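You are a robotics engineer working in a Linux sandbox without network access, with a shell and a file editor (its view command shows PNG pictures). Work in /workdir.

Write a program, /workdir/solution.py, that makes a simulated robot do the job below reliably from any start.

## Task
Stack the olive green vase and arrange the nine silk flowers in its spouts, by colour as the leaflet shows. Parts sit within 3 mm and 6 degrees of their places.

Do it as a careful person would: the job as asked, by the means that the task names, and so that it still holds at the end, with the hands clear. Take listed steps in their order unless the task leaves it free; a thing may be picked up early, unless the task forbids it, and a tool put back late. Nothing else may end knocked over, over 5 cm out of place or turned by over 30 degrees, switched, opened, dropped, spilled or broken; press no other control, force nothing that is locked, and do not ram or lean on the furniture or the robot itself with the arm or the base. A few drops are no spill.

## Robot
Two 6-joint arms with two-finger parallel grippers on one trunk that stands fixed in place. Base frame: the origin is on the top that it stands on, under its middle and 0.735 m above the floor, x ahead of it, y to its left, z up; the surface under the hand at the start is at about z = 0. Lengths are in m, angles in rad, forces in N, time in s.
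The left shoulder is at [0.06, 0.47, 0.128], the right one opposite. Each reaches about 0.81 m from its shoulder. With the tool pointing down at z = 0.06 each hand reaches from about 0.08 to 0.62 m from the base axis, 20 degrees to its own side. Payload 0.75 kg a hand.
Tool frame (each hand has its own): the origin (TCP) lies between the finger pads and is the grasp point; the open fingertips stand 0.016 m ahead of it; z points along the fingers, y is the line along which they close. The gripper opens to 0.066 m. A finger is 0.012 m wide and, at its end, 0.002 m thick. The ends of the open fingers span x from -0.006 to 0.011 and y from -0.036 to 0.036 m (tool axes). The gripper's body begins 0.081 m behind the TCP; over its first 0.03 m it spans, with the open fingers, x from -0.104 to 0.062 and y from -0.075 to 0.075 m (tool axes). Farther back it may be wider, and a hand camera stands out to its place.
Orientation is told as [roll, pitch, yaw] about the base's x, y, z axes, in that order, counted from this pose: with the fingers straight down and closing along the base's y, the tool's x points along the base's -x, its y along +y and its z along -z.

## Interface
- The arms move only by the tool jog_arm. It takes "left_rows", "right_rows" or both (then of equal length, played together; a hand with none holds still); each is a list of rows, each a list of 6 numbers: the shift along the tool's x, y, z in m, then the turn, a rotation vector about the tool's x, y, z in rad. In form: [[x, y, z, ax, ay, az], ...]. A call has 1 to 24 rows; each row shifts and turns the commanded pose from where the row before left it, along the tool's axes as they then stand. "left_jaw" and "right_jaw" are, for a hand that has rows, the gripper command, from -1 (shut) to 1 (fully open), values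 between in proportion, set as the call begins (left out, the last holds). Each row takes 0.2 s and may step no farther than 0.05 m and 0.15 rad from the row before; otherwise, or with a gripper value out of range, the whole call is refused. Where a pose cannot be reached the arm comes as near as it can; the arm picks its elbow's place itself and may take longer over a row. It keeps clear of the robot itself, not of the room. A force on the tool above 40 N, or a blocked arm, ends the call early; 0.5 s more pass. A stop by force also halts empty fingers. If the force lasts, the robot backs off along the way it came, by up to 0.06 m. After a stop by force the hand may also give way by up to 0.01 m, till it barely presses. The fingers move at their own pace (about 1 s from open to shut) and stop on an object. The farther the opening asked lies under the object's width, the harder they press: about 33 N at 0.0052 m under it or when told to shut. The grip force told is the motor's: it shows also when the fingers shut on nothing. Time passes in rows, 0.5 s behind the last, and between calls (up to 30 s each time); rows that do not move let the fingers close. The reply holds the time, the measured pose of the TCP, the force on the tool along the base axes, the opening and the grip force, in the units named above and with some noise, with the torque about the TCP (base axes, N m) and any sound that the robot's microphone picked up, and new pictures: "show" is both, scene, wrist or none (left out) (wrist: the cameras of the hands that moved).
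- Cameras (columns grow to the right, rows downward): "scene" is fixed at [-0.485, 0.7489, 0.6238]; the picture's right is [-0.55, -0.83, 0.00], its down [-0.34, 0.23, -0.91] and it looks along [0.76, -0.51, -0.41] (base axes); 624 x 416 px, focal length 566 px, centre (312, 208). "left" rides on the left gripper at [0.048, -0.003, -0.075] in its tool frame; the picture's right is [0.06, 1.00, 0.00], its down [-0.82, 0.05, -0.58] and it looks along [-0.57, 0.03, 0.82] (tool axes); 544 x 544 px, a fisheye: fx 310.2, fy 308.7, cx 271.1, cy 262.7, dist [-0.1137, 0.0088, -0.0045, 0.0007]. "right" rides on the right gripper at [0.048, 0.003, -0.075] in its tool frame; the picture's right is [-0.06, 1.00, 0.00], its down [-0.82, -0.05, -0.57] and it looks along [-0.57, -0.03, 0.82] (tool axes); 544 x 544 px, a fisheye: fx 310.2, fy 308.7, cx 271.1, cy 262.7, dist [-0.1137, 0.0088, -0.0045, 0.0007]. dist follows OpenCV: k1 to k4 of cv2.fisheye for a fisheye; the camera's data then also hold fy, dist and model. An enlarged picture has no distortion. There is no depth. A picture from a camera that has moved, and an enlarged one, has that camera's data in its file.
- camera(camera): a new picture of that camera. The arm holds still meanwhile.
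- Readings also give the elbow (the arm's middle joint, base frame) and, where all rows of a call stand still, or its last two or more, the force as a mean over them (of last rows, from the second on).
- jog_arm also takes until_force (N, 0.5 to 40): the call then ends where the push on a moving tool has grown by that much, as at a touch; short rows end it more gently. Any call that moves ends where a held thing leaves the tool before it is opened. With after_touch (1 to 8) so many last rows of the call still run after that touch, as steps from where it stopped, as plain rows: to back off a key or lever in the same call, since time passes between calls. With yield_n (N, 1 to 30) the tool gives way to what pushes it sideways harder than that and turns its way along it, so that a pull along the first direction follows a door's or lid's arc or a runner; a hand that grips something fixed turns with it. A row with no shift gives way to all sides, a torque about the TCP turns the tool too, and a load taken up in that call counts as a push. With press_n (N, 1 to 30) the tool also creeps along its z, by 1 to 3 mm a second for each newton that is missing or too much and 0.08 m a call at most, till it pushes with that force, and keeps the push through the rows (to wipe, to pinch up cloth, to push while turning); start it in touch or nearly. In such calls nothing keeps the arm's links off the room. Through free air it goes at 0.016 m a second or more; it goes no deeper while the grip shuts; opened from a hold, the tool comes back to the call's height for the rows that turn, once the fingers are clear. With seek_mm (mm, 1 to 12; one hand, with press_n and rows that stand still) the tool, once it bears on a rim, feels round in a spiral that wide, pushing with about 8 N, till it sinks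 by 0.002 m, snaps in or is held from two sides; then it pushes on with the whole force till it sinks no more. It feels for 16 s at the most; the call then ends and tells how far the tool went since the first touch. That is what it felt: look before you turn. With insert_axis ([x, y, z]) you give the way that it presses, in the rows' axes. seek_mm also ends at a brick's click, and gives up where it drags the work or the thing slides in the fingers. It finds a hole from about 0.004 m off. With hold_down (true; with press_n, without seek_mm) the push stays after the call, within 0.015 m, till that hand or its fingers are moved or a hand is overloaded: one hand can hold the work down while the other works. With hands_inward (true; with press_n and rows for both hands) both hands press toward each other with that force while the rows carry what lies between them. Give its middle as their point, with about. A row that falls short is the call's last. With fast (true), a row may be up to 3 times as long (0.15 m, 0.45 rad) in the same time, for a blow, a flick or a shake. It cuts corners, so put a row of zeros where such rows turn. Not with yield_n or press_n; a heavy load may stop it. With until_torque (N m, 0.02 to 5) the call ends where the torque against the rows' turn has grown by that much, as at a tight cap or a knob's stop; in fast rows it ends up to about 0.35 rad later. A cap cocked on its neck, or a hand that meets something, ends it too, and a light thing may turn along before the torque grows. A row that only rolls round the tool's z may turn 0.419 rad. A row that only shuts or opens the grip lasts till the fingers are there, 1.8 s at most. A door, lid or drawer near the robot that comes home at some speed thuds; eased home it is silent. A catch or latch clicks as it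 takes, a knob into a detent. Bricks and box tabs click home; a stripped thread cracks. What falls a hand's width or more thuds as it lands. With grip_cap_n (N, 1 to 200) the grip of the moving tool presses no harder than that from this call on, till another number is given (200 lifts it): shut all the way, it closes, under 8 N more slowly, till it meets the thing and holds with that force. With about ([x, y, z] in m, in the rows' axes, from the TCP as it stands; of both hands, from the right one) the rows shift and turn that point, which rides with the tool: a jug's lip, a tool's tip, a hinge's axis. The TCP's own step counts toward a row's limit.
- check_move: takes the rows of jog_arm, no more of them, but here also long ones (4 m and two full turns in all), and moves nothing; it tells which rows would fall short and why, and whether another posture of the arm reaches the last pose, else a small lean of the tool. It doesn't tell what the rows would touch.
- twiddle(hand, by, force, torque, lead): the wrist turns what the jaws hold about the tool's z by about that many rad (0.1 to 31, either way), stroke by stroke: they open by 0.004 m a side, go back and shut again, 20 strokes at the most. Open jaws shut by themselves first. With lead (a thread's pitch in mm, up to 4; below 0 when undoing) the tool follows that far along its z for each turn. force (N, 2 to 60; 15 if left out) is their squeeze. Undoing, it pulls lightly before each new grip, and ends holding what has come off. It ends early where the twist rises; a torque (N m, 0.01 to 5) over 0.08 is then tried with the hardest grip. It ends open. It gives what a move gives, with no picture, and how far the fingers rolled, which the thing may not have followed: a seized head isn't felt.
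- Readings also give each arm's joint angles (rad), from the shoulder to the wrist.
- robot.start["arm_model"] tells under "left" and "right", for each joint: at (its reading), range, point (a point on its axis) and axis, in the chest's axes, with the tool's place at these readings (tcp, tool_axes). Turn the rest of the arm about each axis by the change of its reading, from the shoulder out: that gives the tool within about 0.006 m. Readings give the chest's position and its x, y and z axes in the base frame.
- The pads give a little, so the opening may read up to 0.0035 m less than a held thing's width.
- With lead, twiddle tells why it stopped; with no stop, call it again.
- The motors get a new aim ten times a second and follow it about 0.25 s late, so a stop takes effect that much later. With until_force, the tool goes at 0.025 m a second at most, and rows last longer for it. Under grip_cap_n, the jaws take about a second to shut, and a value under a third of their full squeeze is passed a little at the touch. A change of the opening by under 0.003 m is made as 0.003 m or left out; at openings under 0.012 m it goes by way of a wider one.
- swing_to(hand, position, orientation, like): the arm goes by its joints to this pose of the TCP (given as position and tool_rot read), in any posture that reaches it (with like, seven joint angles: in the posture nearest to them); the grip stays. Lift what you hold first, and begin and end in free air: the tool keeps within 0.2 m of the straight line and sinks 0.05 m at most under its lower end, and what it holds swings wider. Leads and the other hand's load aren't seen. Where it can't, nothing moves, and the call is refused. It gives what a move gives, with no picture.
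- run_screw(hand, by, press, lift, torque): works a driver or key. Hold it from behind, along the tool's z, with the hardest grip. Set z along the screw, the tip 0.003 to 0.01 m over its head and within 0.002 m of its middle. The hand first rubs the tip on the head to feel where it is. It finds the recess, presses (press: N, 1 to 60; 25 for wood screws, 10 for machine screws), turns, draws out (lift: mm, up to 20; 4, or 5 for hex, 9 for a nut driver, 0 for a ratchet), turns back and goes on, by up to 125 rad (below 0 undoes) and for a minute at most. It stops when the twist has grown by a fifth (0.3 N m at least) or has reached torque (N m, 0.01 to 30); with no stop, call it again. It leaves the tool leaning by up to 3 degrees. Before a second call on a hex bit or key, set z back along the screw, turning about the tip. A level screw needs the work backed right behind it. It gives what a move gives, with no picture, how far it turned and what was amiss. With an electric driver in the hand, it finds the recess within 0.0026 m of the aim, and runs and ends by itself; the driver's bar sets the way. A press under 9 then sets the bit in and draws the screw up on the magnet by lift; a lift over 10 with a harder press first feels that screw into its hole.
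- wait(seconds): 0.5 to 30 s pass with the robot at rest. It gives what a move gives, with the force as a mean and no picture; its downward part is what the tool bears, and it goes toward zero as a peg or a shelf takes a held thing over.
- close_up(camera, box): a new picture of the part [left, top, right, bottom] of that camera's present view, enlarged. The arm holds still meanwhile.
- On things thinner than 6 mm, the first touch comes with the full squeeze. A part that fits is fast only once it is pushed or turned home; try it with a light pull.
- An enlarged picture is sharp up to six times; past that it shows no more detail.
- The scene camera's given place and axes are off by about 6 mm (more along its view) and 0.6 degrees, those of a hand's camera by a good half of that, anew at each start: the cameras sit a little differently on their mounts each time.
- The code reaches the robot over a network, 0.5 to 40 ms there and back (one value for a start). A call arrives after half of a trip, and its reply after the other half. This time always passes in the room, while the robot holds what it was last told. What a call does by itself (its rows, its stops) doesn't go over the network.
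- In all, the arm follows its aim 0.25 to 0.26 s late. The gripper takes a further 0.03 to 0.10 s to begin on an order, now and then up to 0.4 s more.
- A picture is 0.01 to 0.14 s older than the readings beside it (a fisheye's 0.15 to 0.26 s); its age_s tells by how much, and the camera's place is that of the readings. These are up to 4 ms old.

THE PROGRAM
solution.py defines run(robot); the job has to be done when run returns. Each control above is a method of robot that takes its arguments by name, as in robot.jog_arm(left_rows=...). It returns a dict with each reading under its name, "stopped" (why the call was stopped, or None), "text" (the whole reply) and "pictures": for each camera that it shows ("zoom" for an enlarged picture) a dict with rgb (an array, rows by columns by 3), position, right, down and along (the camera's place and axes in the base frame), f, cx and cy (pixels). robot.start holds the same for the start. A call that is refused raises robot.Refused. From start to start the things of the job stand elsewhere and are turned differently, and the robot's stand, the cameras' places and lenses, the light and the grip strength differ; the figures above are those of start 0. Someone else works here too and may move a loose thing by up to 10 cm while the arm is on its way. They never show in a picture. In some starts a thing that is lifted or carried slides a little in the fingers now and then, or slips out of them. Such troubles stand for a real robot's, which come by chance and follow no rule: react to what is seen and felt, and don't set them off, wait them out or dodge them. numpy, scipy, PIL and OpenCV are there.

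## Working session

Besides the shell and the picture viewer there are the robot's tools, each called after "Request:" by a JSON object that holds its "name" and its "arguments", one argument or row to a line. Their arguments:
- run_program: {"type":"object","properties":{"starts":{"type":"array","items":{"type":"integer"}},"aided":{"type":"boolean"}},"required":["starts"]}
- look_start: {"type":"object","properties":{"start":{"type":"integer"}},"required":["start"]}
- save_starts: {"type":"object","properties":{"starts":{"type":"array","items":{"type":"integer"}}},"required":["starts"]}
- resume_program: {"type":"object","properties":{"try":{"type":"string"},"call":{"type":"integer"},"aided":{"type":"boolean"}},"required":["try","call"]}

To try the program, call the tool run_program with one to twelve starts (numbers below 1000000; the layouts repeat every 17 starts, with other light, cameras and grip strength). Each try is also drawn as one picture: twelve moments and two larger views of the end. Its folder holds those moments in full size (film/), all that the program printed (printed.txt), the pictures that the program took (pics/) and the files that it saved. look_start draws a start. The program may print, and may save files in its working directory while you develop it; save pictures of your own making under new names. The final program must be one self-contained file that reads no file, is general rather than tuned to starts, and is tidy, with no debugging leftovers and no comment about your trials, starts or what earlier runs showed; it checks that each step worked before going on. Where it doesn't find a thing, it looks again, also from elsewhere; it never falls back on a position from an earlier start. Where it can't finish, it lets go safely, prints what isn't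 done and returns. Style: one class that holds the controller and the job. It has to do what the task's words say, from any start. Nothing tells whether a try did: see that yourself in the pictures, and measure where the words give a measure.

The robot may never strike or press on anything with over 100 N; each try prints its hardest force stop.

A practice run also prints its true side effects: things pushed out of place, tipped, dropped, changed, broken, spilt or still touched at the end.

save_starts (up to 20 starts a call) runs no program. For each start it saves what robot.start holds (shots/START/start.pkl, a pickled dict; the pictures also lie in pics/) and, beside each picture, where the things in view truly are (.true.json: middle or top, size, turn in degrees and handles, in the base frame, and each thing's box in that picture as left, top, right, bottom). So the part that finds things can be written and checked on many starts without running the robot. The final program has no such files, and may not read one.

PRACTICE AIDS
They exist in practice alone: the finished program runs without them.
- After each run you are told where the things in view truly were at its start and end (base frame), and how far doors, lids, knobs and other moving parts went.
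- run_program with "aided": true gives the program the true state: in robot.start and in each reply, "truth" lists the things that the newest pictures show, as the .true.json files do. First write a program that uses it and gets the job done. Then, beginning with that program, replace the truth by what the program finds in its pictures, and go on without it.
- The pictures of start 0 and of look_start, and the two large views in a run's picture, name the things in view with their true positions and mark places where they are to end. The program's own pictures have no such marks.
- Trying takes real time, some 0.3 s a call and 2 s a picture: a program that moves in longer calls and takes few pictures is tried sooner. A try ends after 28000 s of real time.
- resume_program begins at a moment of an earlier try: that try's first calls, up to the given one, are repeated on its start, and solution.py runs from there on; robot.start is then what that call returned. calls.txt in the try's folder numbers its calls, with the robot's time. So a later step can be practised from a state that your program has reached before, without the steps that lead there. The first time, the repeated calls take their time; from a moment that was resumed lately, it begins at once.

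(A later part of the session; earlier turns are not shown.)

Request:
{"name": "run_program", "arguments": {
  "starts": [64,65,66,67,68,69,70,71,72,73,74,75]
}}

```text
start 64: the program ran to its end; ended at 778 s after 571 calls; force stops 0; side effects: none; picture: runs/039_start64/film.png
truly, at the start (base frame, m): vase tier middle [0.186, 0.137, 0.057], turned -78.0 degrees; vase neck middle [0.254, -0.206, 0.047], turned -78.0 degrees; silk marigold middle [0.344, 0.309, 0.067], turned -78.0 degrees; silk marigold middle [0.362, -0.229, 0.067], turned -78.0 degrees; silk marigold middle [0.292, -0.336, 0.067], turned -78.0 degrees; silk marigold middle [0.281, 0.198, 0.067], turned -78.0 degrees; silk daisy middle [0.458, -0.301, 0.067], turned -78.0 degrees; silk daisy middle [0.158, 0.269, 0.067], turned -78.0 degrees; silk daisy middle [0.251, 0.289, 0.067], turned -78.0 degrees; silk daisy middle [0.458, -0.205, 0.067], turned -78.0 degrees; silk marigold middle [0.373, 0.218, 0.067], turned -78.0 degrees; spouted vase middle [0.252, -0.028, 0.059], turned -78.0 degrees; flower kit board middle [0.335, -0.01, 0.02], turned -78.0 degrees; leaflet middle [0.564, 0.457, 0.133], turned -84.0 degrees
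truly, at the end (base frame, m): vase tier middle [0.253, -0.028, 0.115], turned -79.0 degrees; vase neck middle [0.253, -0.028, 0.161], turned -33.0 degrees; silk marigold middle [0.251, -0.026, 0.221], turned -109.0 degrees; silk marigold middle [0.2, -0.108, 0.121], turned -54.0 degrees; silk marigold middle [0.333, -0.08, 0.121], turned -121.0 degrees; silk marigold middle [0.305, 0.052, 0.12], turned -165.0 degrees; silk daisy middle [0.3, -0.06, 0.179], turned -110.0 degrees; silk daisy middle [0.285, 0.019, 0.179], turned 160.0 degrees; silk daisy middle [0.206, 0.004, 0.179], turned -114.0 degrees; silk daisy middle [0.221, -0.075, 0.179], turned -178.0 degrees; silk marigold middle [0.173, 0.025, 0.121], turned -126.0 degrees; spouted vase middle [0.253, -0.028, 0.059], turned -78.0 degrees; leaflet middle [0.564, 0.457, 0.133], turned -84.0 degrees; colour fan deck middle [0.25, -0.625, 0.009], turned -4.0 degrees; flower kit board middle [0.335, -0.01, 0.02], turned -78.0 degrees
Setback: the vase tier may have shifted in the fingers
The vase is stacked and the nine flowers are arranged.

start 65: the program ran to its end; ended at 751 s after 562 calls; force stops 0; side effects: none; picture: runs/039_start65/film.png
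truly, at the start (base frame, m): vase tier middle [0.186, 0.137, 0.057], turned -78.0 degrees; vase neck middle [0.254, -0.206, 0.047], turned -78.0 degrees; silk marigold middle [0.344, 0.309, 0.067], turned -78.0 degrees; silk marigold middle [0.362, -0.229, 0.067], turned -78.0 degrees; silk marigold middle [0.292, -0.336, 0.067], turned -78.0 degrees; silk marigold middle [0.281, 0.198, 0.067], turned -78.0 degrees; silk daisy middle [0.458, -0.301, 0.067], turned -78.0 degrees; silk daisy middle [0.158, 0.269, 0.067], turned -78.0 degrees; silk daisy middle [0.251, 0.289, 0.067], turned -78.0 degrees; silk daisy middle [0.458, -0.205, 0.067], turned -78.0 degrees; silk marigold middle [0.373, 0.218, 0.067], turned -78.0 degrees; spouted vase middle [0.252, -0.028, 0.059], turned -78.0 degrees; flower kit board middle [0.335, -0.01, 0.02], turned -78.0 degrees; leaflet middle [0.594, 0.407, 0.133], turned -92.0 degrees
truly, at the end (base frame, m): vase tier middle [0.253, -0.027, 0.115], turned -79.0 degrees; vase neck middle [0.253, -0.027, 0.161], turned -30.0 degrees; silk marigold middle [0.255, -0.028, 0.221], turned -109.0 degrees; silk marigold middle [0.2, -0.108, 0.121], turned -48.0 degrees; silk marigold middle [0.333, -0.078, 0.121], turned -131.0 degrees; silk marigold middle [0.304, 0.053, 0.121], turned -152.0 degrees; silk daisy middle [0.299, -0.059, 0.179], turned -107.0 degrees; silk daisy middle [0.284, 0.02, 0.179], turned -65.0 degrees; silk daisy middle [0.205, 0.005, 0.179], turned -94.0 degrees; silk daisy middle [0.221, -0.074, 0.179], turned 177.0 degrees; silk marigold middle [0.172, 0.025, 0.12], turned -128.0 degrees; spouted vase middle [0.252, -0.027, 0.059], turned -78.0 degrees; colour fan deck middle [0.25, -0.625, 0.009],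 turned -4.0 degrees; leaflet middle [0.594, 0.407, 0.133], turned -92.0 degrees
The vase is stacked and the nine flowers are arranged.

start 66: the program ran to its end; ended at 796 s after 604 calls; force stops 0; side effects: none; picture: runs/039_start66/film.png
truly, at the start (base frame, m): vase tier middle [0.186, 0.137, 0.057], turned -78.0 degrees; vase neck middle [0.254, -0.206, 0.047], turned -78.0 degrees; silk marigold middle [0.344, 0.309, 0.067], turned -78.0 degrees; silk marigold middle [0.362, -0.229, 0.067], turned -78.0 degrees; silk marigold middle [0.292, -0.336, 0.067], turned -78.0 degrees; silk marigold middle [0.281, 0.198, 0.067], turned -78.0 degrees; silk daisy middle [0.458, -0.301, 0.067], turned -78.0 degrees; silk daisy middle [0.158, 0.269, 0.067], turned -78.0 degrees; silk daisy middle [0.251, 0.289, 0.067], turned -78.0 degrees; silk daisy middle [0.458, -0.205, 0.067], turned -78.0 degrees; silk marigold middle [0.373, 0.218, 0.067], turned -78.0 degrees; spouted vase middle [0.252, -0.028, 0.059], turned -78.0 degrees; flower kit board middle [0.335, -0.01, 0.02], turned -78.0 degrees; leaflet middle [0.572, 0.449, 0.133], turned -86.0 degrees
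truly, at the end (base frame, m): vase tier middle [0.253, -0.027, 0.115], turned -78.0 degrees; vase neck middle [0.253, -0.027, 0.161], turned -33.0 degrees; silk marigold middle [0.254, -0.024, 0.221], turned -111.0 degrees; silk marigold middle [0.2, -0.108, 0.12], turned -59.0 degrees; silk marigold middle [0.333, -0.079, 0.121], turned -122.0 degrees; silk marigold middle [0.304, 0.053, 0.12], turned -164.0 degrees; silk daisy middle [0.301, -0.058, 0.179], turned -92.0 degrees; silk daisy middle [0.284, 0.021, 0.179], turned -60.0 degrees; silk daisy middle [0.205, 0.004, 0.179], turned -91.0 degrees; silk daisy middle [0.222, -0.075, 0.179], turned -178.0 degrees; silk marigold middle [0.172, 0.024, 0.12], turned -114.0 degrees; spouted vase middle [0.252, -0.027, 0.059], turned -78.0 degrees; leaflet middle [0.572, 0.449, 0.133], turned -86.0 degrees; colour fan deck middle [0.25, -0.625, 0.009], turned -4.0 degrees
Setback: the flower may have shifted in the fingers
The vase is stacked and the nine flowers are arranged.

start 67: the program ran to its end; ended at 792 s after 578 calls; force stops 0; side effects: none; picture: runs/039_start67/film.png
truly, at the start (base frame, m): vase tier middle [0.186, 0.137, 0.057], turned -78.0 degrees; vase neck middle [0.254, -0.206, 0.047], turned -78.0 degrees; silk marigold middle [0.344, 0.309, 0.067], turned -78.0 degrees; silk marigold middle [0.362, -0.229, 0.067], turned -78.0 degrees; silk marigold middle [0.292, -0.336, 0.067], turned -78.0 degrees; silk marigold middle [0.281, 0.198, 0.067], turned -78.0 degrees; silk daisy middle [0.458, -0.301, 0.067], turned -78.0 degrees; silk daisy middle [0.158, 0.269, 0.067], turned -78.0 degrees; silk daisy middle [0.251, 0.289, 0.067], turned -78.0 degrees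; silk daisy middle [0.458, -0.205, 0.067], turned -78.0 degrees; silk marigold middle [0.373, 0.218, 0.067], turned -78.0 degrees; spouted vase middle [0.252, -0.028, 0.059], turned -78.0 degrees; flower kit board middle [0.335, -0.01, 0.02], turned -78.0 degrees; leaflet middle [0.566, 0.477, 0.133], turned -85.0 degrees
truly, at the end (base frame, m): vase tier middle [0.253, -0.027, 0.115], turned -78.0 degrees; vase neck middle [0.253, -0.027, 0.161], turned -32.0 degrees; silk marigold middle [0.251, -0.03, 0.221], turned -110.0 degrees; silk marigold middle [0.2, -0.108, 0.121], turned -55.0 degrees; silk marigold middle [0.333, -0.079, 0.121], turned -132.0 degrees; silk marigold middle [0.305, 0.053, 0.121], turned -152.0 degrees; silk daisy middle [0.3, -0.058, 0.179], turned -107.0 degrees; silk daisy middle [0.284, 0.021, 0.179], turned -65.0 degrees; silk daisy middle [0.205, 0.004, 0.179], turned -107.0 degrees; silk daisy middle [0.222, -0.075, 0.179], turned -172.0 degrees; silk marigold middle [0.172, 0.024, 0.12], turned -115.0 degrees; spouted vase middle [0.252, -0.028, 0.059], turned -78.0 degrees; leaflet middle [0.566, 0.477, 0.133], turned -85.0 degrees; colour fan deck middle [0.25, -0.625, 0.009], turned -4.0 degrees; flower kit board middle [0.335, -0.01, 0.02], turned -78.0 degrees
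The vase is stacked and the nine flowers are arranged.

start 68: the program ran to its end; ended at 758 s after 566 calls; force stops 0; side effects: none; picture: runs/039_start68/film.png
truly, at the start (base frame, m): vase tier middle [0.186, 0.137, 0.057], turned -78.0 degrees; vase neck middle [0.254, -0.206, 0.047], turned -78.0 degrees; silk marigold middle [0.344, 0.309, 0.067], turned -78.0 degrees; silk marigold middle [0.362, -0.229, 0.067], turned -78.0 degrees; silk marigold middle [0.292, -0.336, 0.067], turned -78.0 degrees; silk marigold middle [0.281, 0.198, 0.067], turned -78.0 degrees; silk daisy middle [0.458, -0.301, 0.067], turned -78.0 degrees; silk daisy middle [0.158, 0.269, 0.067], turned -78.0 degrees; silk daisy middle [0.251, 0.289, 0.067], turned -78.0 degrees; silk daisy middle [0.458, -0.205, 0.067], turned -78.0 degrees; silk marigold middle [0.373, 0.218, 0.067], turned -78.0 degrees; spouted vase middle [0.252, -0.028, 0.059], turned -78.0 degrees; flower kit board middle [0.335, -0.01, 0.02], turned -78.0 degrees; leaflet middle [0.552, 0.488, 0.133], turned -85.0 degrees
truly, at the end (base frame, m): vase tier middle [0.253, -0.027, 0.115], turned -78.0 degrees; vase neck middle [0.253, -0.027, 0.161], turned -32.0 degrees; silk marigold middle [0.253, -0.024, 0.221], turned -110.0 degrees; silk marigold middle [0.2, -0.108, 0.121], turned -57.0 degrees; silk marigold middle [0.333, -0.078, 0.121], turned -123.0 degrees; silk marigold middle [0.305, 0.053, 0.12], turned -164.0 degrees; silk daisy middle [0.301, -0.058, 0.179], turned -110.0 degrees; silk daisy middle [0.284, 0.02, 0.179], turned -64.0 degrees; silk daisy middle [0.205, 0.004, 0.179], turned -93.0 degrees; silk daisy middle [0.222, -0.075, 0.179], turned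 -174.0 degrees; silk marigold middle [0.172, 0.025, 0.12], turned -127.0 degrees; spouted vase middle [0.252, -0.028, 0.059], turned -78.0 degrees; leaflet middle [0.552, 0.488, 0.133], turned -85.0 degrees; colour fan deck middle [0.25, -0.625, 0.009], turned -4.0 degrees; flower kit board middle [0.335, -0.01, 0.02], turned -78.0 degrees
The vase is stacked and the nine flowers are arranged.

start 69: the program ran to its end; ended at 778 s after 571 calls; force stops 0; side effects: none; picture: runs/039_start69/film.png
truly, at the start (base frame, m): vase tier middle [0.186, 0.137, 0.057], turned -78.0 degrees; vase neck middle [0.254, -0.206, 0.047], turned -78.0 degrees; silk marigold middle [0.344, 0.309, 0.067], turned -78.0 degrees; silk marigold middle [0.362, -0.229, 0.067], turned -78.0 degrees; silk marigold middle [0.292, -0.336, 0.067], turned -78.0 degrees; silk marigold middle [0.281, 0.198, 0.067], turned -78.0 degrees; silk daisy middle [0.458, -0.301, 0.067], turned -78.0 degrees; silk daisy middle [0.158, 0.269, 0.067], turned -78.0 degrees; silk daisy middle [0.251, 0.289, 0.067], turned -78.0 degrees; silk daisy middle [0.458, -0.205, 0.067], turned -78.0 degrees; silk marigold middle [0.373, 0.218, 0.067], turned -78.0 degrees; spouted vase middle [0.252, -0.028, 0.059], turned -78.0 degrees; flower kit board middle [0.335, -0.01, 0.02], turned -78.0 degrees; leaflet middle [0.589, 0.444, 0.133], turned -87.0 degrees
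truly, at the end (base frame, m): vase tier middle [0.252, -0.027, 0.115], turned -79.0 degrees; vase neck middle [0.252, -0.028, 0.161], turned -34.0 degrees; silk marigold middle [0.253, -0.031, 0.221], turned -110.0 degrees; silk marigold middle [0.2, -0.108, 0.121], turned -48.0 degrees; silk marigold middle [0.332, -0.08, 0.121], turned -123.0 degrees; silk marigold middle [0.304, 0.052, 0.12], turned -165.0 degrees; silk daisy middle [0.299, -0.059, 0.179], turned -108.0 degrees; silk daisy middle [0.284, 0.02, 0.179], turned -60.0 degrees; silk daisy middle [0.205, 0.004, 0.179], turned -95.0 degrees; silk daisy middle [0.22, -0.074, 0.179], turned -177.0 degrees; silk marigold middle [0.171, 0.024, 0.121], turned -114.0 degrees; spouted vase middle [0.252, -0.028, 0.059], turned -78.0 degrees; colour fan deck middle [0.25, -0.625, 0.009], turned -4.0 degrees; leaflet middle [0.589, 0.444, 0.133], turned -87.0 degrees; flower kit board middle [0.335, -0.01, 0.02], turned -78.0 degrees
Setback: the flower may have shifted in the fingers
The vase is stacked and the nine flowers are arranged.

start 70: the program ran to its end; ended at 758 s after 556 calls; force stops 0; side effects: none; picture: runs/039_start70/film.png
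truly, at the start (base frame, m): vase tier middle [0.186, 0.137, 0.057], turned -78.0 degrees; vase neck middle [0.254, -0.206, 0.047], turned -78.0 degrees; silk marigold middle [0.344, 0.309, 0.067], turned -78.0 degrees; silk marigold middle [0.362, -0.229, 0.067], turned -78.0 degrees; silk marigold middle [0.292, -0.336, 0.067], turned -78.0 degrees; silk marigold middle [0.281, 0.198, 0.067], turned -78.0 degrees; silk daisy middle [0.458, -0.301, 0.067], turned -78.0 degrees; silk daisy middle [0.158, 0.269, 0.067], turned -78.0 degrees; silk daisy middle [0.251, 0.289, 0.067], turned -78.0 degrees; silk daisy middle [0.458, -0.205, 0.067], turned -78.0 degrees; silk marigold middle [0.373, 0.218, 0.067], turned -78.0 degrees; spouted vase middle [0.252, -0.028, 0.059], turned -78.0 degrees; flower kit board middle [0.335, -0.01, 0.02], turned -78.0 degrees
truly, at the end (base frame, m): vase tier middle [0.252, -0.027, 0.115], turned -80.0 degrees; vase neck middle [0.252, -0.027, 0.161], turned -35.0 degrees; silk marigold middle [0.252, -0.03, 0.221], turned -112.0 degrees; silk marigold middle [0.2, -0.108, 0.12], turned -54.0 degrees; silk marigold middle [0.332, -0.079, 0.121], turned -122.0 degrees; silk marigold middle [0.304, 0.053, 0.12], turned -164.0 degrees; silk daisy middle [0.299, -0.06, 0.179], turned -106.0 degrees; silk daisy middle [0.284, 0.019, 0.179], turned -65.0 degrees; silk daisy middle [0.205, 0.005, 0.179], turned -94.0 degrees; silk daisy middle [0.22, -0.074, 0.179], turned -177.0 degrees; silk marigold middle [0.172, 0.025, 0.121], turned -115.0 degrees; spouted vase middle [0.252, -0.028, 0.059], turned -78.0 degrees; colour fan deck middle [0.25, -0.625, 0.009], turned -4.0 degrees; leaflet middle [0.587, 0.489, 0.133], turned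 -95.0 degrees; flower kit board middle [0.335, -0.01, 0.02], turned -78.0 degrees
The vase is stacked and the nine flowers are arranged.

start 71: the program ran to its end; ended at 784 s after 577 calls; force stops 0; side effects: none; picture: runs/039_start71/film.png
truly, at the start (base frame, m): vase tier middle [0.186, 0.137, 0.057], turned -78.0 degrees; vase neck middle [0.254, -0.206, 0.047], turned -78.0 degrees; silk marigold middle [0.344, 0.309, 0.067], turned -78.0 degrees; silk marigold middle [0.362, -0.229, 0.067], turned -78.0 degrees; silk marigold middle [0.292, -0.336, 0.067], turned -78.0 degrees; silk marigold middle [0.281, 0.198, 0.067], turned -78.0 degrees; silk daisy middle [0.458, -0.301, 0.067], turned -78.0 degrees; silk daisy middle [0.158, 0.269, 0.067], turned -78.0 degrees; silk daisy middle [0.251, 0.289, 0.067], turned -78.0 degrees; silk daisy middle [0.458, -0.205, 0.067], turned -78.0 degrees; silk marigold middle [0.373, 0.218, 0.067], turned -78.0 degrees; spouted vase middle [0.252, -0.028, 0.059], turned -78.0 degrees; flower kit board middle [0.335, -0.01, 0.02], turned -78.0 degrees; leaflet middle [0.566, 0.431, 0.133], turned -84.0 degrees
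truly, at the end (base frame, m): vase tier middle [0.253, -0.028, 0.115], turned -78.0 degrees; vase neck middle [0.252, -0.028, 0.161], turned -32.0 degrees; silk marigold middle [0.255, -0.028, 0.221], turned -47.0 degrees; silk marigold middle [0.2, -0.108, 0.121], turned -49.0 degrees; silk marigold middle [0.332, -0.079, 0.121], turned -121.0 degrees; silk marigold middle [0.304, 0.053, 0.12], turned -166.0 degrees; silk daisy middle [0.3, -0.058, 0.179], turned -104.0 degrees; silk daisy middle [0.283, 0.02, 0.179], turned -63.0 degrees; silk daisy middle [0.205, 0.003, 0.179], turned -92.0 degrees; silk daisy middle [0.222, -0.076, 0.179], turned -160.0 degrees; silk marigold middle [0.172, 0.025, 0.12], turned -78.0 degrees; leaflet middle [0.566, 0.431, 0.133], turned -84.0 degrees; spouted vase middle [0.252, -0.028, 0.059], turned -78.0 degrees; colour fan deck middle [0.25, -0.625, 0.009], turned -4.0 degrees; flower kit board middle [0.335, -0.01, 0.02], turned -78.0 degrees
Setback: the flower may have shifted in the fingers
The vase is stacked and the nine flowers are arranged.

start 72: the program ran to its end; ended at 757 s after 567 calls; force stops 0; side effects: none; picture: runs/039_start72/film.png
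truly, at the start (base frame, m): vase tier middle [0.186, 0.137, 0.057], turned -78.0 degrees; vase neck middle [0.254, -0.206, 0.047], turned -78.0 degrees; silk marigold middle [0.344, 0.309, 0.067], turned -78.0 degrees; silk marigold middle [0.362, -0.229, 0.067], turned -78.0 degrees; silk marigold middle [0.292, -0.336, 0.067], turned -78.0 degrees; silk marigold middle [0.281, 0.198, 0.067], turned -78.0 degrees; silk daisy middle [0.458, -0.301, 0.067], turned -78.0 degrees; silk daisy middle [0.158, 0.269, 0.067], turned -78.0 degrees; silk daisy middle [0.251, 0.289, 0.067], turned -78.0 degrees; silk daisy middle [0.458, -0.205, 0.067], turned -78.0 degrees; silk marigold middle [0.373, 0.218, 0.067], turned -78.0 degrees; spouted vase middle [0.252, -0.028, 0.059], turned -78.0 degrees; flower kit board middle [0.335, -0.01, 0.02], turned -78.0 degrees; leaflet middle [0.549, 0.514, 0.133], turned -82.0 degrees
truly, at the end (base frame, m): vase tier middle [0.253, -0.027, 0.115], turned -79.0 degrees; vase neck middle [0.253, -0.027, 0.161], turned -34.0 degrees; silk marigold middle [0.255, -0.029, 0.221], turned -112.0 degrees; silk marigold middle [0.2, -0.108, 0.121], turned -61.0 degrees; silk marigold middle [0.333, -0.08, 0.121], turned -125.0 degrees; silk marigold middle [0.306, 0.052, 0.12], turned -165.0 degrees; silk daisy middle [0.3, -0.059, 0.179], turned -114.0 degrees; silk daisy middle [0.285, 0.02, 0.179], turned -65.0 degrees; silk daisy middle [0.206, 0.005, 0.179], turned -94.0 degrees; silk daisy middle [0.221, -0.074, 0.179], turned 178.0 degrees; silk marigold middle [0.173, 0.025, 0.12], turned -133.0 degrees; spouted vase middle [0.253, -0.028, 0.059], turned -78.0 degrees; leaflet middle [0.549, 0.514, 0.133], turned -82.0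 degrees; colour fan deck middle [0.25, -0.625, 0.009], turned -4.0 degrees
The vase is stacked and the nine flowers are arranged.

start 73: the program ran to its end; ended at 750 s after 560 calls; force stops 0; side effects: none; picture: runs/039_start73/film.png
truly, at the start (base frame, m): vase tier middle [0.186, 0.137, 0.057], turned -78.0 degrees; vase neck middle [0.254, -0.206, 0.047], turned -78.0 degrees; silk marigold middle [0.344, 0.309, 0.067], turned -78.0 degrees; silk marigold middle [0.362, -0.229, 0.067], turned -78.0 degrees; silk marigold middle [0.292, -0.336, 0.067], turned -78.0 degrees; silk marigold middle [0.281, 0.198, 0.067], turned -78.0 degrees; silk daisy middle [0.458, -0.301, 0.067], turned -78.0 degrees; silk daisy middle [0.158, 0.269, 0.067], turned -78.0 degrees; silk daisy middle [0.251, 0.289, 0.067], turned -78.0 degrees; silk daisy middle [0.458, -0.205, 0.067], turned -78.0 degrees; silk marigold middle [0.373, 0.218, 0.067], turned -78.0 degrees; spouted vase middle [0.252, -0.028, 0.059], turned -78.0 degrees; flower kit board middle [0.335, -0.01, 0.02], turned -78.0 degrees; leaflet middle [0.553, 0.508, 0.133], turned -83.0 degrees
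truly, at the end (base frame, m): vase tier middle [0.253, -0.027, 0.115], turned -78.0 degrees; vase neck middle [0.252, -0.027, 0.161], turned -33.0 degrees; silk marigold middle [0.25, -0.028, 0.221], turned -110.0 degrees; silk marigold middle [0.2, -0.108, 0.12], turned -60.0 degrees; silk marigold middle [0.332, -0.079, 0.121], turned -123.0 degrees; silk marigold middle [0.305, 0.053, 0.12], turned -165.0 degrees; silk daisy middle [0.3, -0.058, 0.179], turned -105.0 degrees; silk daisy middle [0.284, 0.02, 0.179], turned -64.0 degrees; silk daisy middle [0.205, 0.004, 0.179], turned -93.0 degrees; silk daisy middle [0.221, -0.074, 0.179], turned -175.0 degrees; silk marigold middle [0.172, 0.025, 0.12], turned -74.0 degrees; spouted vase middle [0.252, -0.028, 0.059], turned -78.0 degrees; colour fan deck middle [0.25, -0.625, 0.009], turned -4.0 degrees; leaflet middle [0.553, 0.508, 0.133], turned -83.0 degrees
The vase is stacked and the nine flowers are arranged.

start 74: the program ran to its end; ended at 734 s after 560 calls; force stops 0; side effects: none; picture: runs/039_start74/film.png
truly, at the start (base frame, m): vase tier middle [0.186, 0.137, 0.057], turned -78.0 degrees; vase neck middle [0.254, -0.206, 0.047], turned -78.0 degrees; silk marigold middle [0.344, 0.309, 0.067], turned -78.0 degrees; silk marigold middle [0.362, -0.229, 0.067], turned -78.0 degrees; silk marigold middle [0.292, -0.336, 0.067], turned -78.0 degrees; silk marigold middle [0.281, 0.198, 0.067], turned -78.0 degrees; silk daisy middle [0.458, -0.301, 0.067], turned -78.0 degrees; silk daisy middle [0.158, 0.269, 0.067], turned -78.0 degrees; silk daisy middle [0.251, 0.289, 0.067], turned -78.0 degrees; silk daisy middle [0.458, -0.205, 0.067], turned -78.0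 degrees; silk marigold middle [0.373, 0.218, 0.067], turned -78.0 degrees; spouted vase middle [0.252, -0.028, 0.059], turned -78.0 degrees; flower kit board middle [0.335, -0.01, 0.02], turned -78.0 degrees; leaflet middle [0.558, 0.421, 0.133], turned -82.0 degrees
truly, at the end (base frame, m): vase tier middle [0.253, -0.027, 0.115], turned -78.0 degrees; vase neck middle [0.253, -0.026, 0.161], turned -33.0 degrees; silk marigold middle [0.251, -0.025, 0.221], turned -110.0 degrees; silk marigold middle [0.2, -0.108, 0.121], turned -54.0 degrees; silk marigold middle [0.333, -0.079, 0.121], turned -121.0 degrees; silk marigold middle [0.304, 0.053, 0.12], turned -171.0 degrees; silk daisy middle [0.3, -0.058, 0.179], turned -108.0 degrees; silk daisy middle [0.284, 0.021, 0.179], turned -63.0 degrees; silk daisy middle [0.205, 0.004, 0.179], turned -92.0 degrees; silk daisy middle [0.222, -0.074, 0.179], turned -175.0 degrees; silk marigold middle [0.172, 0.025, 0.12], turned -75.0 degrees; leaflet middle [0.558, 0.421, 0.133], turned -82.0 degrees; spouted vase middle [0.252, -0.027, 0.059], turned -78.0 degrees; colour fan deck middle [0.25, -0.625, 0.009], turned -4.0 degrees; flower kit board middle [0.335, -0.01, 0.02], turned -78.0 degrees
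The vase is stacked and the nine flowers are arranged.

start 75: the program ran to its end; ended at 789 s after 582 calls; force stops 0; side effects: none; picture: runs/039_start75/film.png
truly, at the start (base frame, m): vase tier middle [0.186, 0.137, 0.057], turned -78.0 degrees; vase neck middle [0.254, -0.206, 0.047], turned -78.0 degrees; silk marigold middle [0.344, 0.309, 0.067], turned -78.0 degrees; silk marigold middle [0.362, -0.229, 0.067], turned -78.0 degrees; silk marigold middle [0.292, -0.336, 0.067], turned -78.0 degrees; silk marigold middle [0.281, 0.198, 0.067], turned -78.0 degrees; silk daisy middle [0.458, -0.301, 0.067], turned -78.0 degrees; silk daisy middle [0.158, 0.269, 0.067], turned -78.0 degrees; silk daisy middle [0.251, 0.289, 0.067], turned -78.0 degrees; silk daisy middle [0.458, -0.205, 0.067], turned -78.0 degrees; silk marigold middle [0.373, 0.218, 0.067], turned -78.0 degrees; spouted vase middle [0.252, -0.028, 0.059], turned -78.0 degrees; flower kit board middle [0.335, -0.01, 0.02], turned -78.0 degrees
truly, at the end (base frame, m): vase tier middle [0.253, -0.027, 0.115], turned -78.0 degrees; vase neck middle [0.253, -0.027, 0.161], turned -32.0 degrees; silk marigold middle [0.25, -0.025, 0.221], turned -111.0 degrees; silk marigold middle [0.2, -0.108, 0.121], turned -47.0 degrees; silk marigold middle [0.332, -0.08, 0.121], turned -124.0 degrees; silk marigold middle [0.305, 0.052, 0.121], turned -155.0 degrees; silk daisy middle [0.3, -0.058, 0.179], turned -93.0 degrees; silk daisy middle [0.284, 0.02, 0.179], turned 154.0 degrees; silk daisy middle [0.205, 0.004, 0.179], turned -93.0 degrees; silk daisy middle [0.222, -0.075, 0.179], turned -179.0 degrees; silk marigold middle [0.172, 0.025, 0.12], turned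 -132.0 degrees; spouted vase middle [0.252, -0.028, 0.059], turned -78.0 degrees; colour fan deck middle [0.25, -0.625, 0.009], turned -4.0 degrees; leaflet middle [0.569, 0.507, 0.133], turned -86.0 degrees; flower kit board middle [0.335, -0.01, 0.02], turned -78.0 degrees
The vase is stacked and the nine flowers are arranged.
```

```bash
cd /workdir && cp -r src src_039 && python3 dev/stat.py 039 2>&1 | cut -c1-150 | grep -vE "sightn|calcall"; grep -h -E "MOVED|EXAMINED|SETBACK" runs/039_*/log.txt | cut -c1-170
```

```text
F flower       n 109 med  10.04 | low 6.33(s64:190) 6.85(s70:527) 7.01(s71:365) | high 17.09(s67:501) 18.04(s72:450) 19.71(s68:494)
F neck         n  12 med  12.70 | low 6.90(s68:130) 8.91(s70:131) 9.03(s73:139) | high 14.52(s75:143) 14.88(s72:137) 16.51(s66:149)
F tier         n  13 med  13.07 | low 7.10(s74:96) 9.00(s65:93) 9.21(s64:104) | high 14.22(s66:90) 14.54(s69:94) 14.67(s70:92)
check2         n  12 med  -0.40 | low -1.40(s75:107) -1.00(s70:99) -0.80(s73:103) | high -0.20(s71:104) -0.10(s64:111) 0.20(s67:102)
check3         n  12 med   1.60 | low 0.30(s71:144) 0.60(s72:143) 1.30(s64:152) | high 2.00(s69:144) 2.10(s65:139) 2.20(s67:141)
checkflower    n 237 med   0.10 | low -1.30(s74:550) -1.20(s64:557) -1.20(s75:568) | high 99.00(s70:541) 99.00(s72:547) 99.00(s72:548)
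foot flower    n 109 med  -0.90 | low -3.50(s66:398) -2.80(s71:365) -2.30(s65:491) | high 1.00(s71:508) 1.40(s71:420) 29.50(s66:233)
foot neck      n  12 med  -2.80 | low -3.60(s65:133) -3.50(s73:139) -3.40(s69:138) | high -2.60(s67:135) -2.10(s68:130) -1.50(s71:138)
foot tier      n  13 med  -1.10 | low -2.10(s73:96) -2.00(s66:106) -1.70(s67:95) | high -0.60(s65:93) -0.30(s68:91) 13.00(s66:90)
load flower    n 215 med   1.00 | low 0.71(s72:296) 0.78(s66:335) 0.83(s72:342) | high 1.00(s75:351) 1.00(s75:537) 1.00(s75:539)
load neck      n  24 med   0.80 | low 0.71(s73:121) 0.74(s72:115) 0.74(s75:125) | high 0.84(s74:121) 0.85(s71:125) 0.87(s68:120)
load tier      n  24 med   0.76 | low 0.71(s66:76) 0.72(s73:79) 0.73(s71:79) | high 0.81(s70:75) 0.82(s71:82) 0.83(s75:84)
locate flower  n 325 med   0.95 | low 0.77(s69:463) 0.78(s65:462) 0.80(s65:466) | high 0.99(s74:281) 0.99(s74:413) 1.00(s74:419)
locate neck    n  36 med   0.74 | low 0.63(s69:107) 0.64(s65:107) 0.67(s66:120) | high 0.80(s72:108) 0.82(s74:110) 0.84(s74:107)
locate tier    n  36 med   0.80 | low 0.70(s64:68) 0.72(s64:73) 0.74(s67:68) | high 0.85(s72:63) 0.85(s74:67) 0.88(s66:63)
mount          n  12 med   0.96 | low 0.90(s69:30) 0.91(s65:29) 0.92(s70:29) | high 0.97(s75:30) 0.98(s66:29) 0.99(s71:30)
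nlow           n 134 med   1.00 | low 1.00(s64:104) 1.00(s64:146) 1.00(s64:190) | high 1.00(s75:557) 2.00(s66:106) 2.00(s66:263)
nsight flower  n 109 med   2.00 | low 2.00(s64:190) 2.00(s64:234) 2.00(s64:279) | high 3.00(s70:487) 3.00(s74:359) 4.00(s66:263)
nsight neck    n  12 med   2.00 | low 2.00(s64:146) 2.00(s65:133) 2.00(s66:149) | high 3.00(s69:138) 3.00(s72:137) 3.00(s73:139)
nsight tier    n  13 med   2.00 | low 2.00(s64:104) 2.00(s65:93) 2.00(s66:90) | high 2.00(s74:96) 3.00(s75:100) 4.00(s66:106)
side flower    n 109 med   1.72 | low 0.10(s69:503) 0.41(s70:487) 0.41(s72:270) | high 3.74(s66:445) 4.74(s66:233) 5.32(s66:489)
side neck      n  12 med   1.28 | low 0.20(s73:139) 0.72(s70:131) 0.94(s68:130) | high 1.57(s64:146) 1.75(s74:135) 1.99(s75:143)
side tier      n  13 med   1.24 | low 0.71(s74:96) 1.00(s75:100) 1.10(s70:92) | high 1.50(s73:96) 1.92(s64:104) 3.76(s66:90)
sight flower   n 222 med   0.81 | low 0.65(s71:175) 0.67(s72:438) 0.69(s69:493) | high 0.91(s64:219) 0.91(s66:251) 0.93(s73:211)
sight neck     n  27 med   0.76 | low 0.68(s69:126) 0.70(s69:131) 0.71(s65:126) | high 0.83(s71:126) 0.84(s73:125) 0.85(s74:125)
sight tier     n  27 med   0.93 | low 0.87(s64:96) 0.87(s75:91) 0.89(s71:90) | high 0.98(s69:81) 0.98(s73:83) 0.98(s75:85)
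surveycall     n  12 med  63.00 | low 60.00(s70:60) 61.00(s66:61) 61.00(s72:61) | high 64.00(s73:64) 65.00(s74:65) 66.00(s75:66)
  79  237s   MOVED pad [ 0.2 -0.  -0.2] lean 10.3 side -0.3 -> pad [ 0.2 -0.  -0.2] lean 10.3 side -0.3 0.45/352 o31.0
  79  237s SETBACK the vase tier may have shifted in the fingers 
  85  276s   EXAMINED pad [ 0.2 -0.  -0.2] lean 10.3 side -0.3 -> pad [ 1.6 -0.4  4.5] lean 11.2 side -0.5 0.56/358
 237  613s   MOVED pad [0.7 0.  0.4] lean 57.9 side 0.1 -> pad [5.5 0.2 3.4] lean 57.9 side 0.1 1.00/248 o4.4
 237  613s SETBACK the flower may have shifted in the fingers 
 242  634s   EXAMINED pad [5.5 0.2 3.4] lean 57.9 side 0.1 -> pad [-0.6  0.1 -0.7] lean 68.4 side 0.0 1.00/264
 476 1043s   MOVED pad [0.8 0.  0.4] lean 58.3 side -0.2 -> pad [-1.6  0.1 -1.1] lean 58.3 side -0.2 1.00/245 o4.8
 476 1043s SETBACK the flower may have shifted in the fingers 
 483 1077s   EXAMINED pad [-1.6  0.1 -1.1] lean 58.3 side -0.2 -> pad [-2.3  0.1 -0.9] lean 59.3 side -0.1 1.00/249
 391  887s   MOVED pad [ 0.7  0.  -0. ] lean 57.9 side -0.1 -> pad [-1.6  0.  -1.5] lean 58.0 side 0.1 1.00/246 o4.8
 391  887s SETBACK the flower may have shifted in the fingers 
 399  915s   EXAMINED pad [-1.6  0.  -1.5] lean 58.0 side 0.1 -> pad [-2.8 -0.1 -1.1] lean 60.2 side 0.0 1.00/250
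```

```bash
cd /workdir && cat mk.sh && ./mk.sh && wc -l solution.py && diff -r src src_039 && echo same && grep -n -i -E "debug|truth|open\(|pickle|imwrite|save|trial|start [0-9]|TODO" solution.py | head -30
```

```text
#!/bin/bash
# mk.sh [dev tail]: builds solution.py
cd /workdir
if [ -n "$1" ]; then cat src/[a-y]_*.py dev/hooks.py dev/$1 > solution.py; else cat src/[a-z]_*.py > solution.py; fi
python3 -m py_compile solution.py && date
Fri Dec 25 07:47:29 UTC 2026
1903 solution.py
same
```

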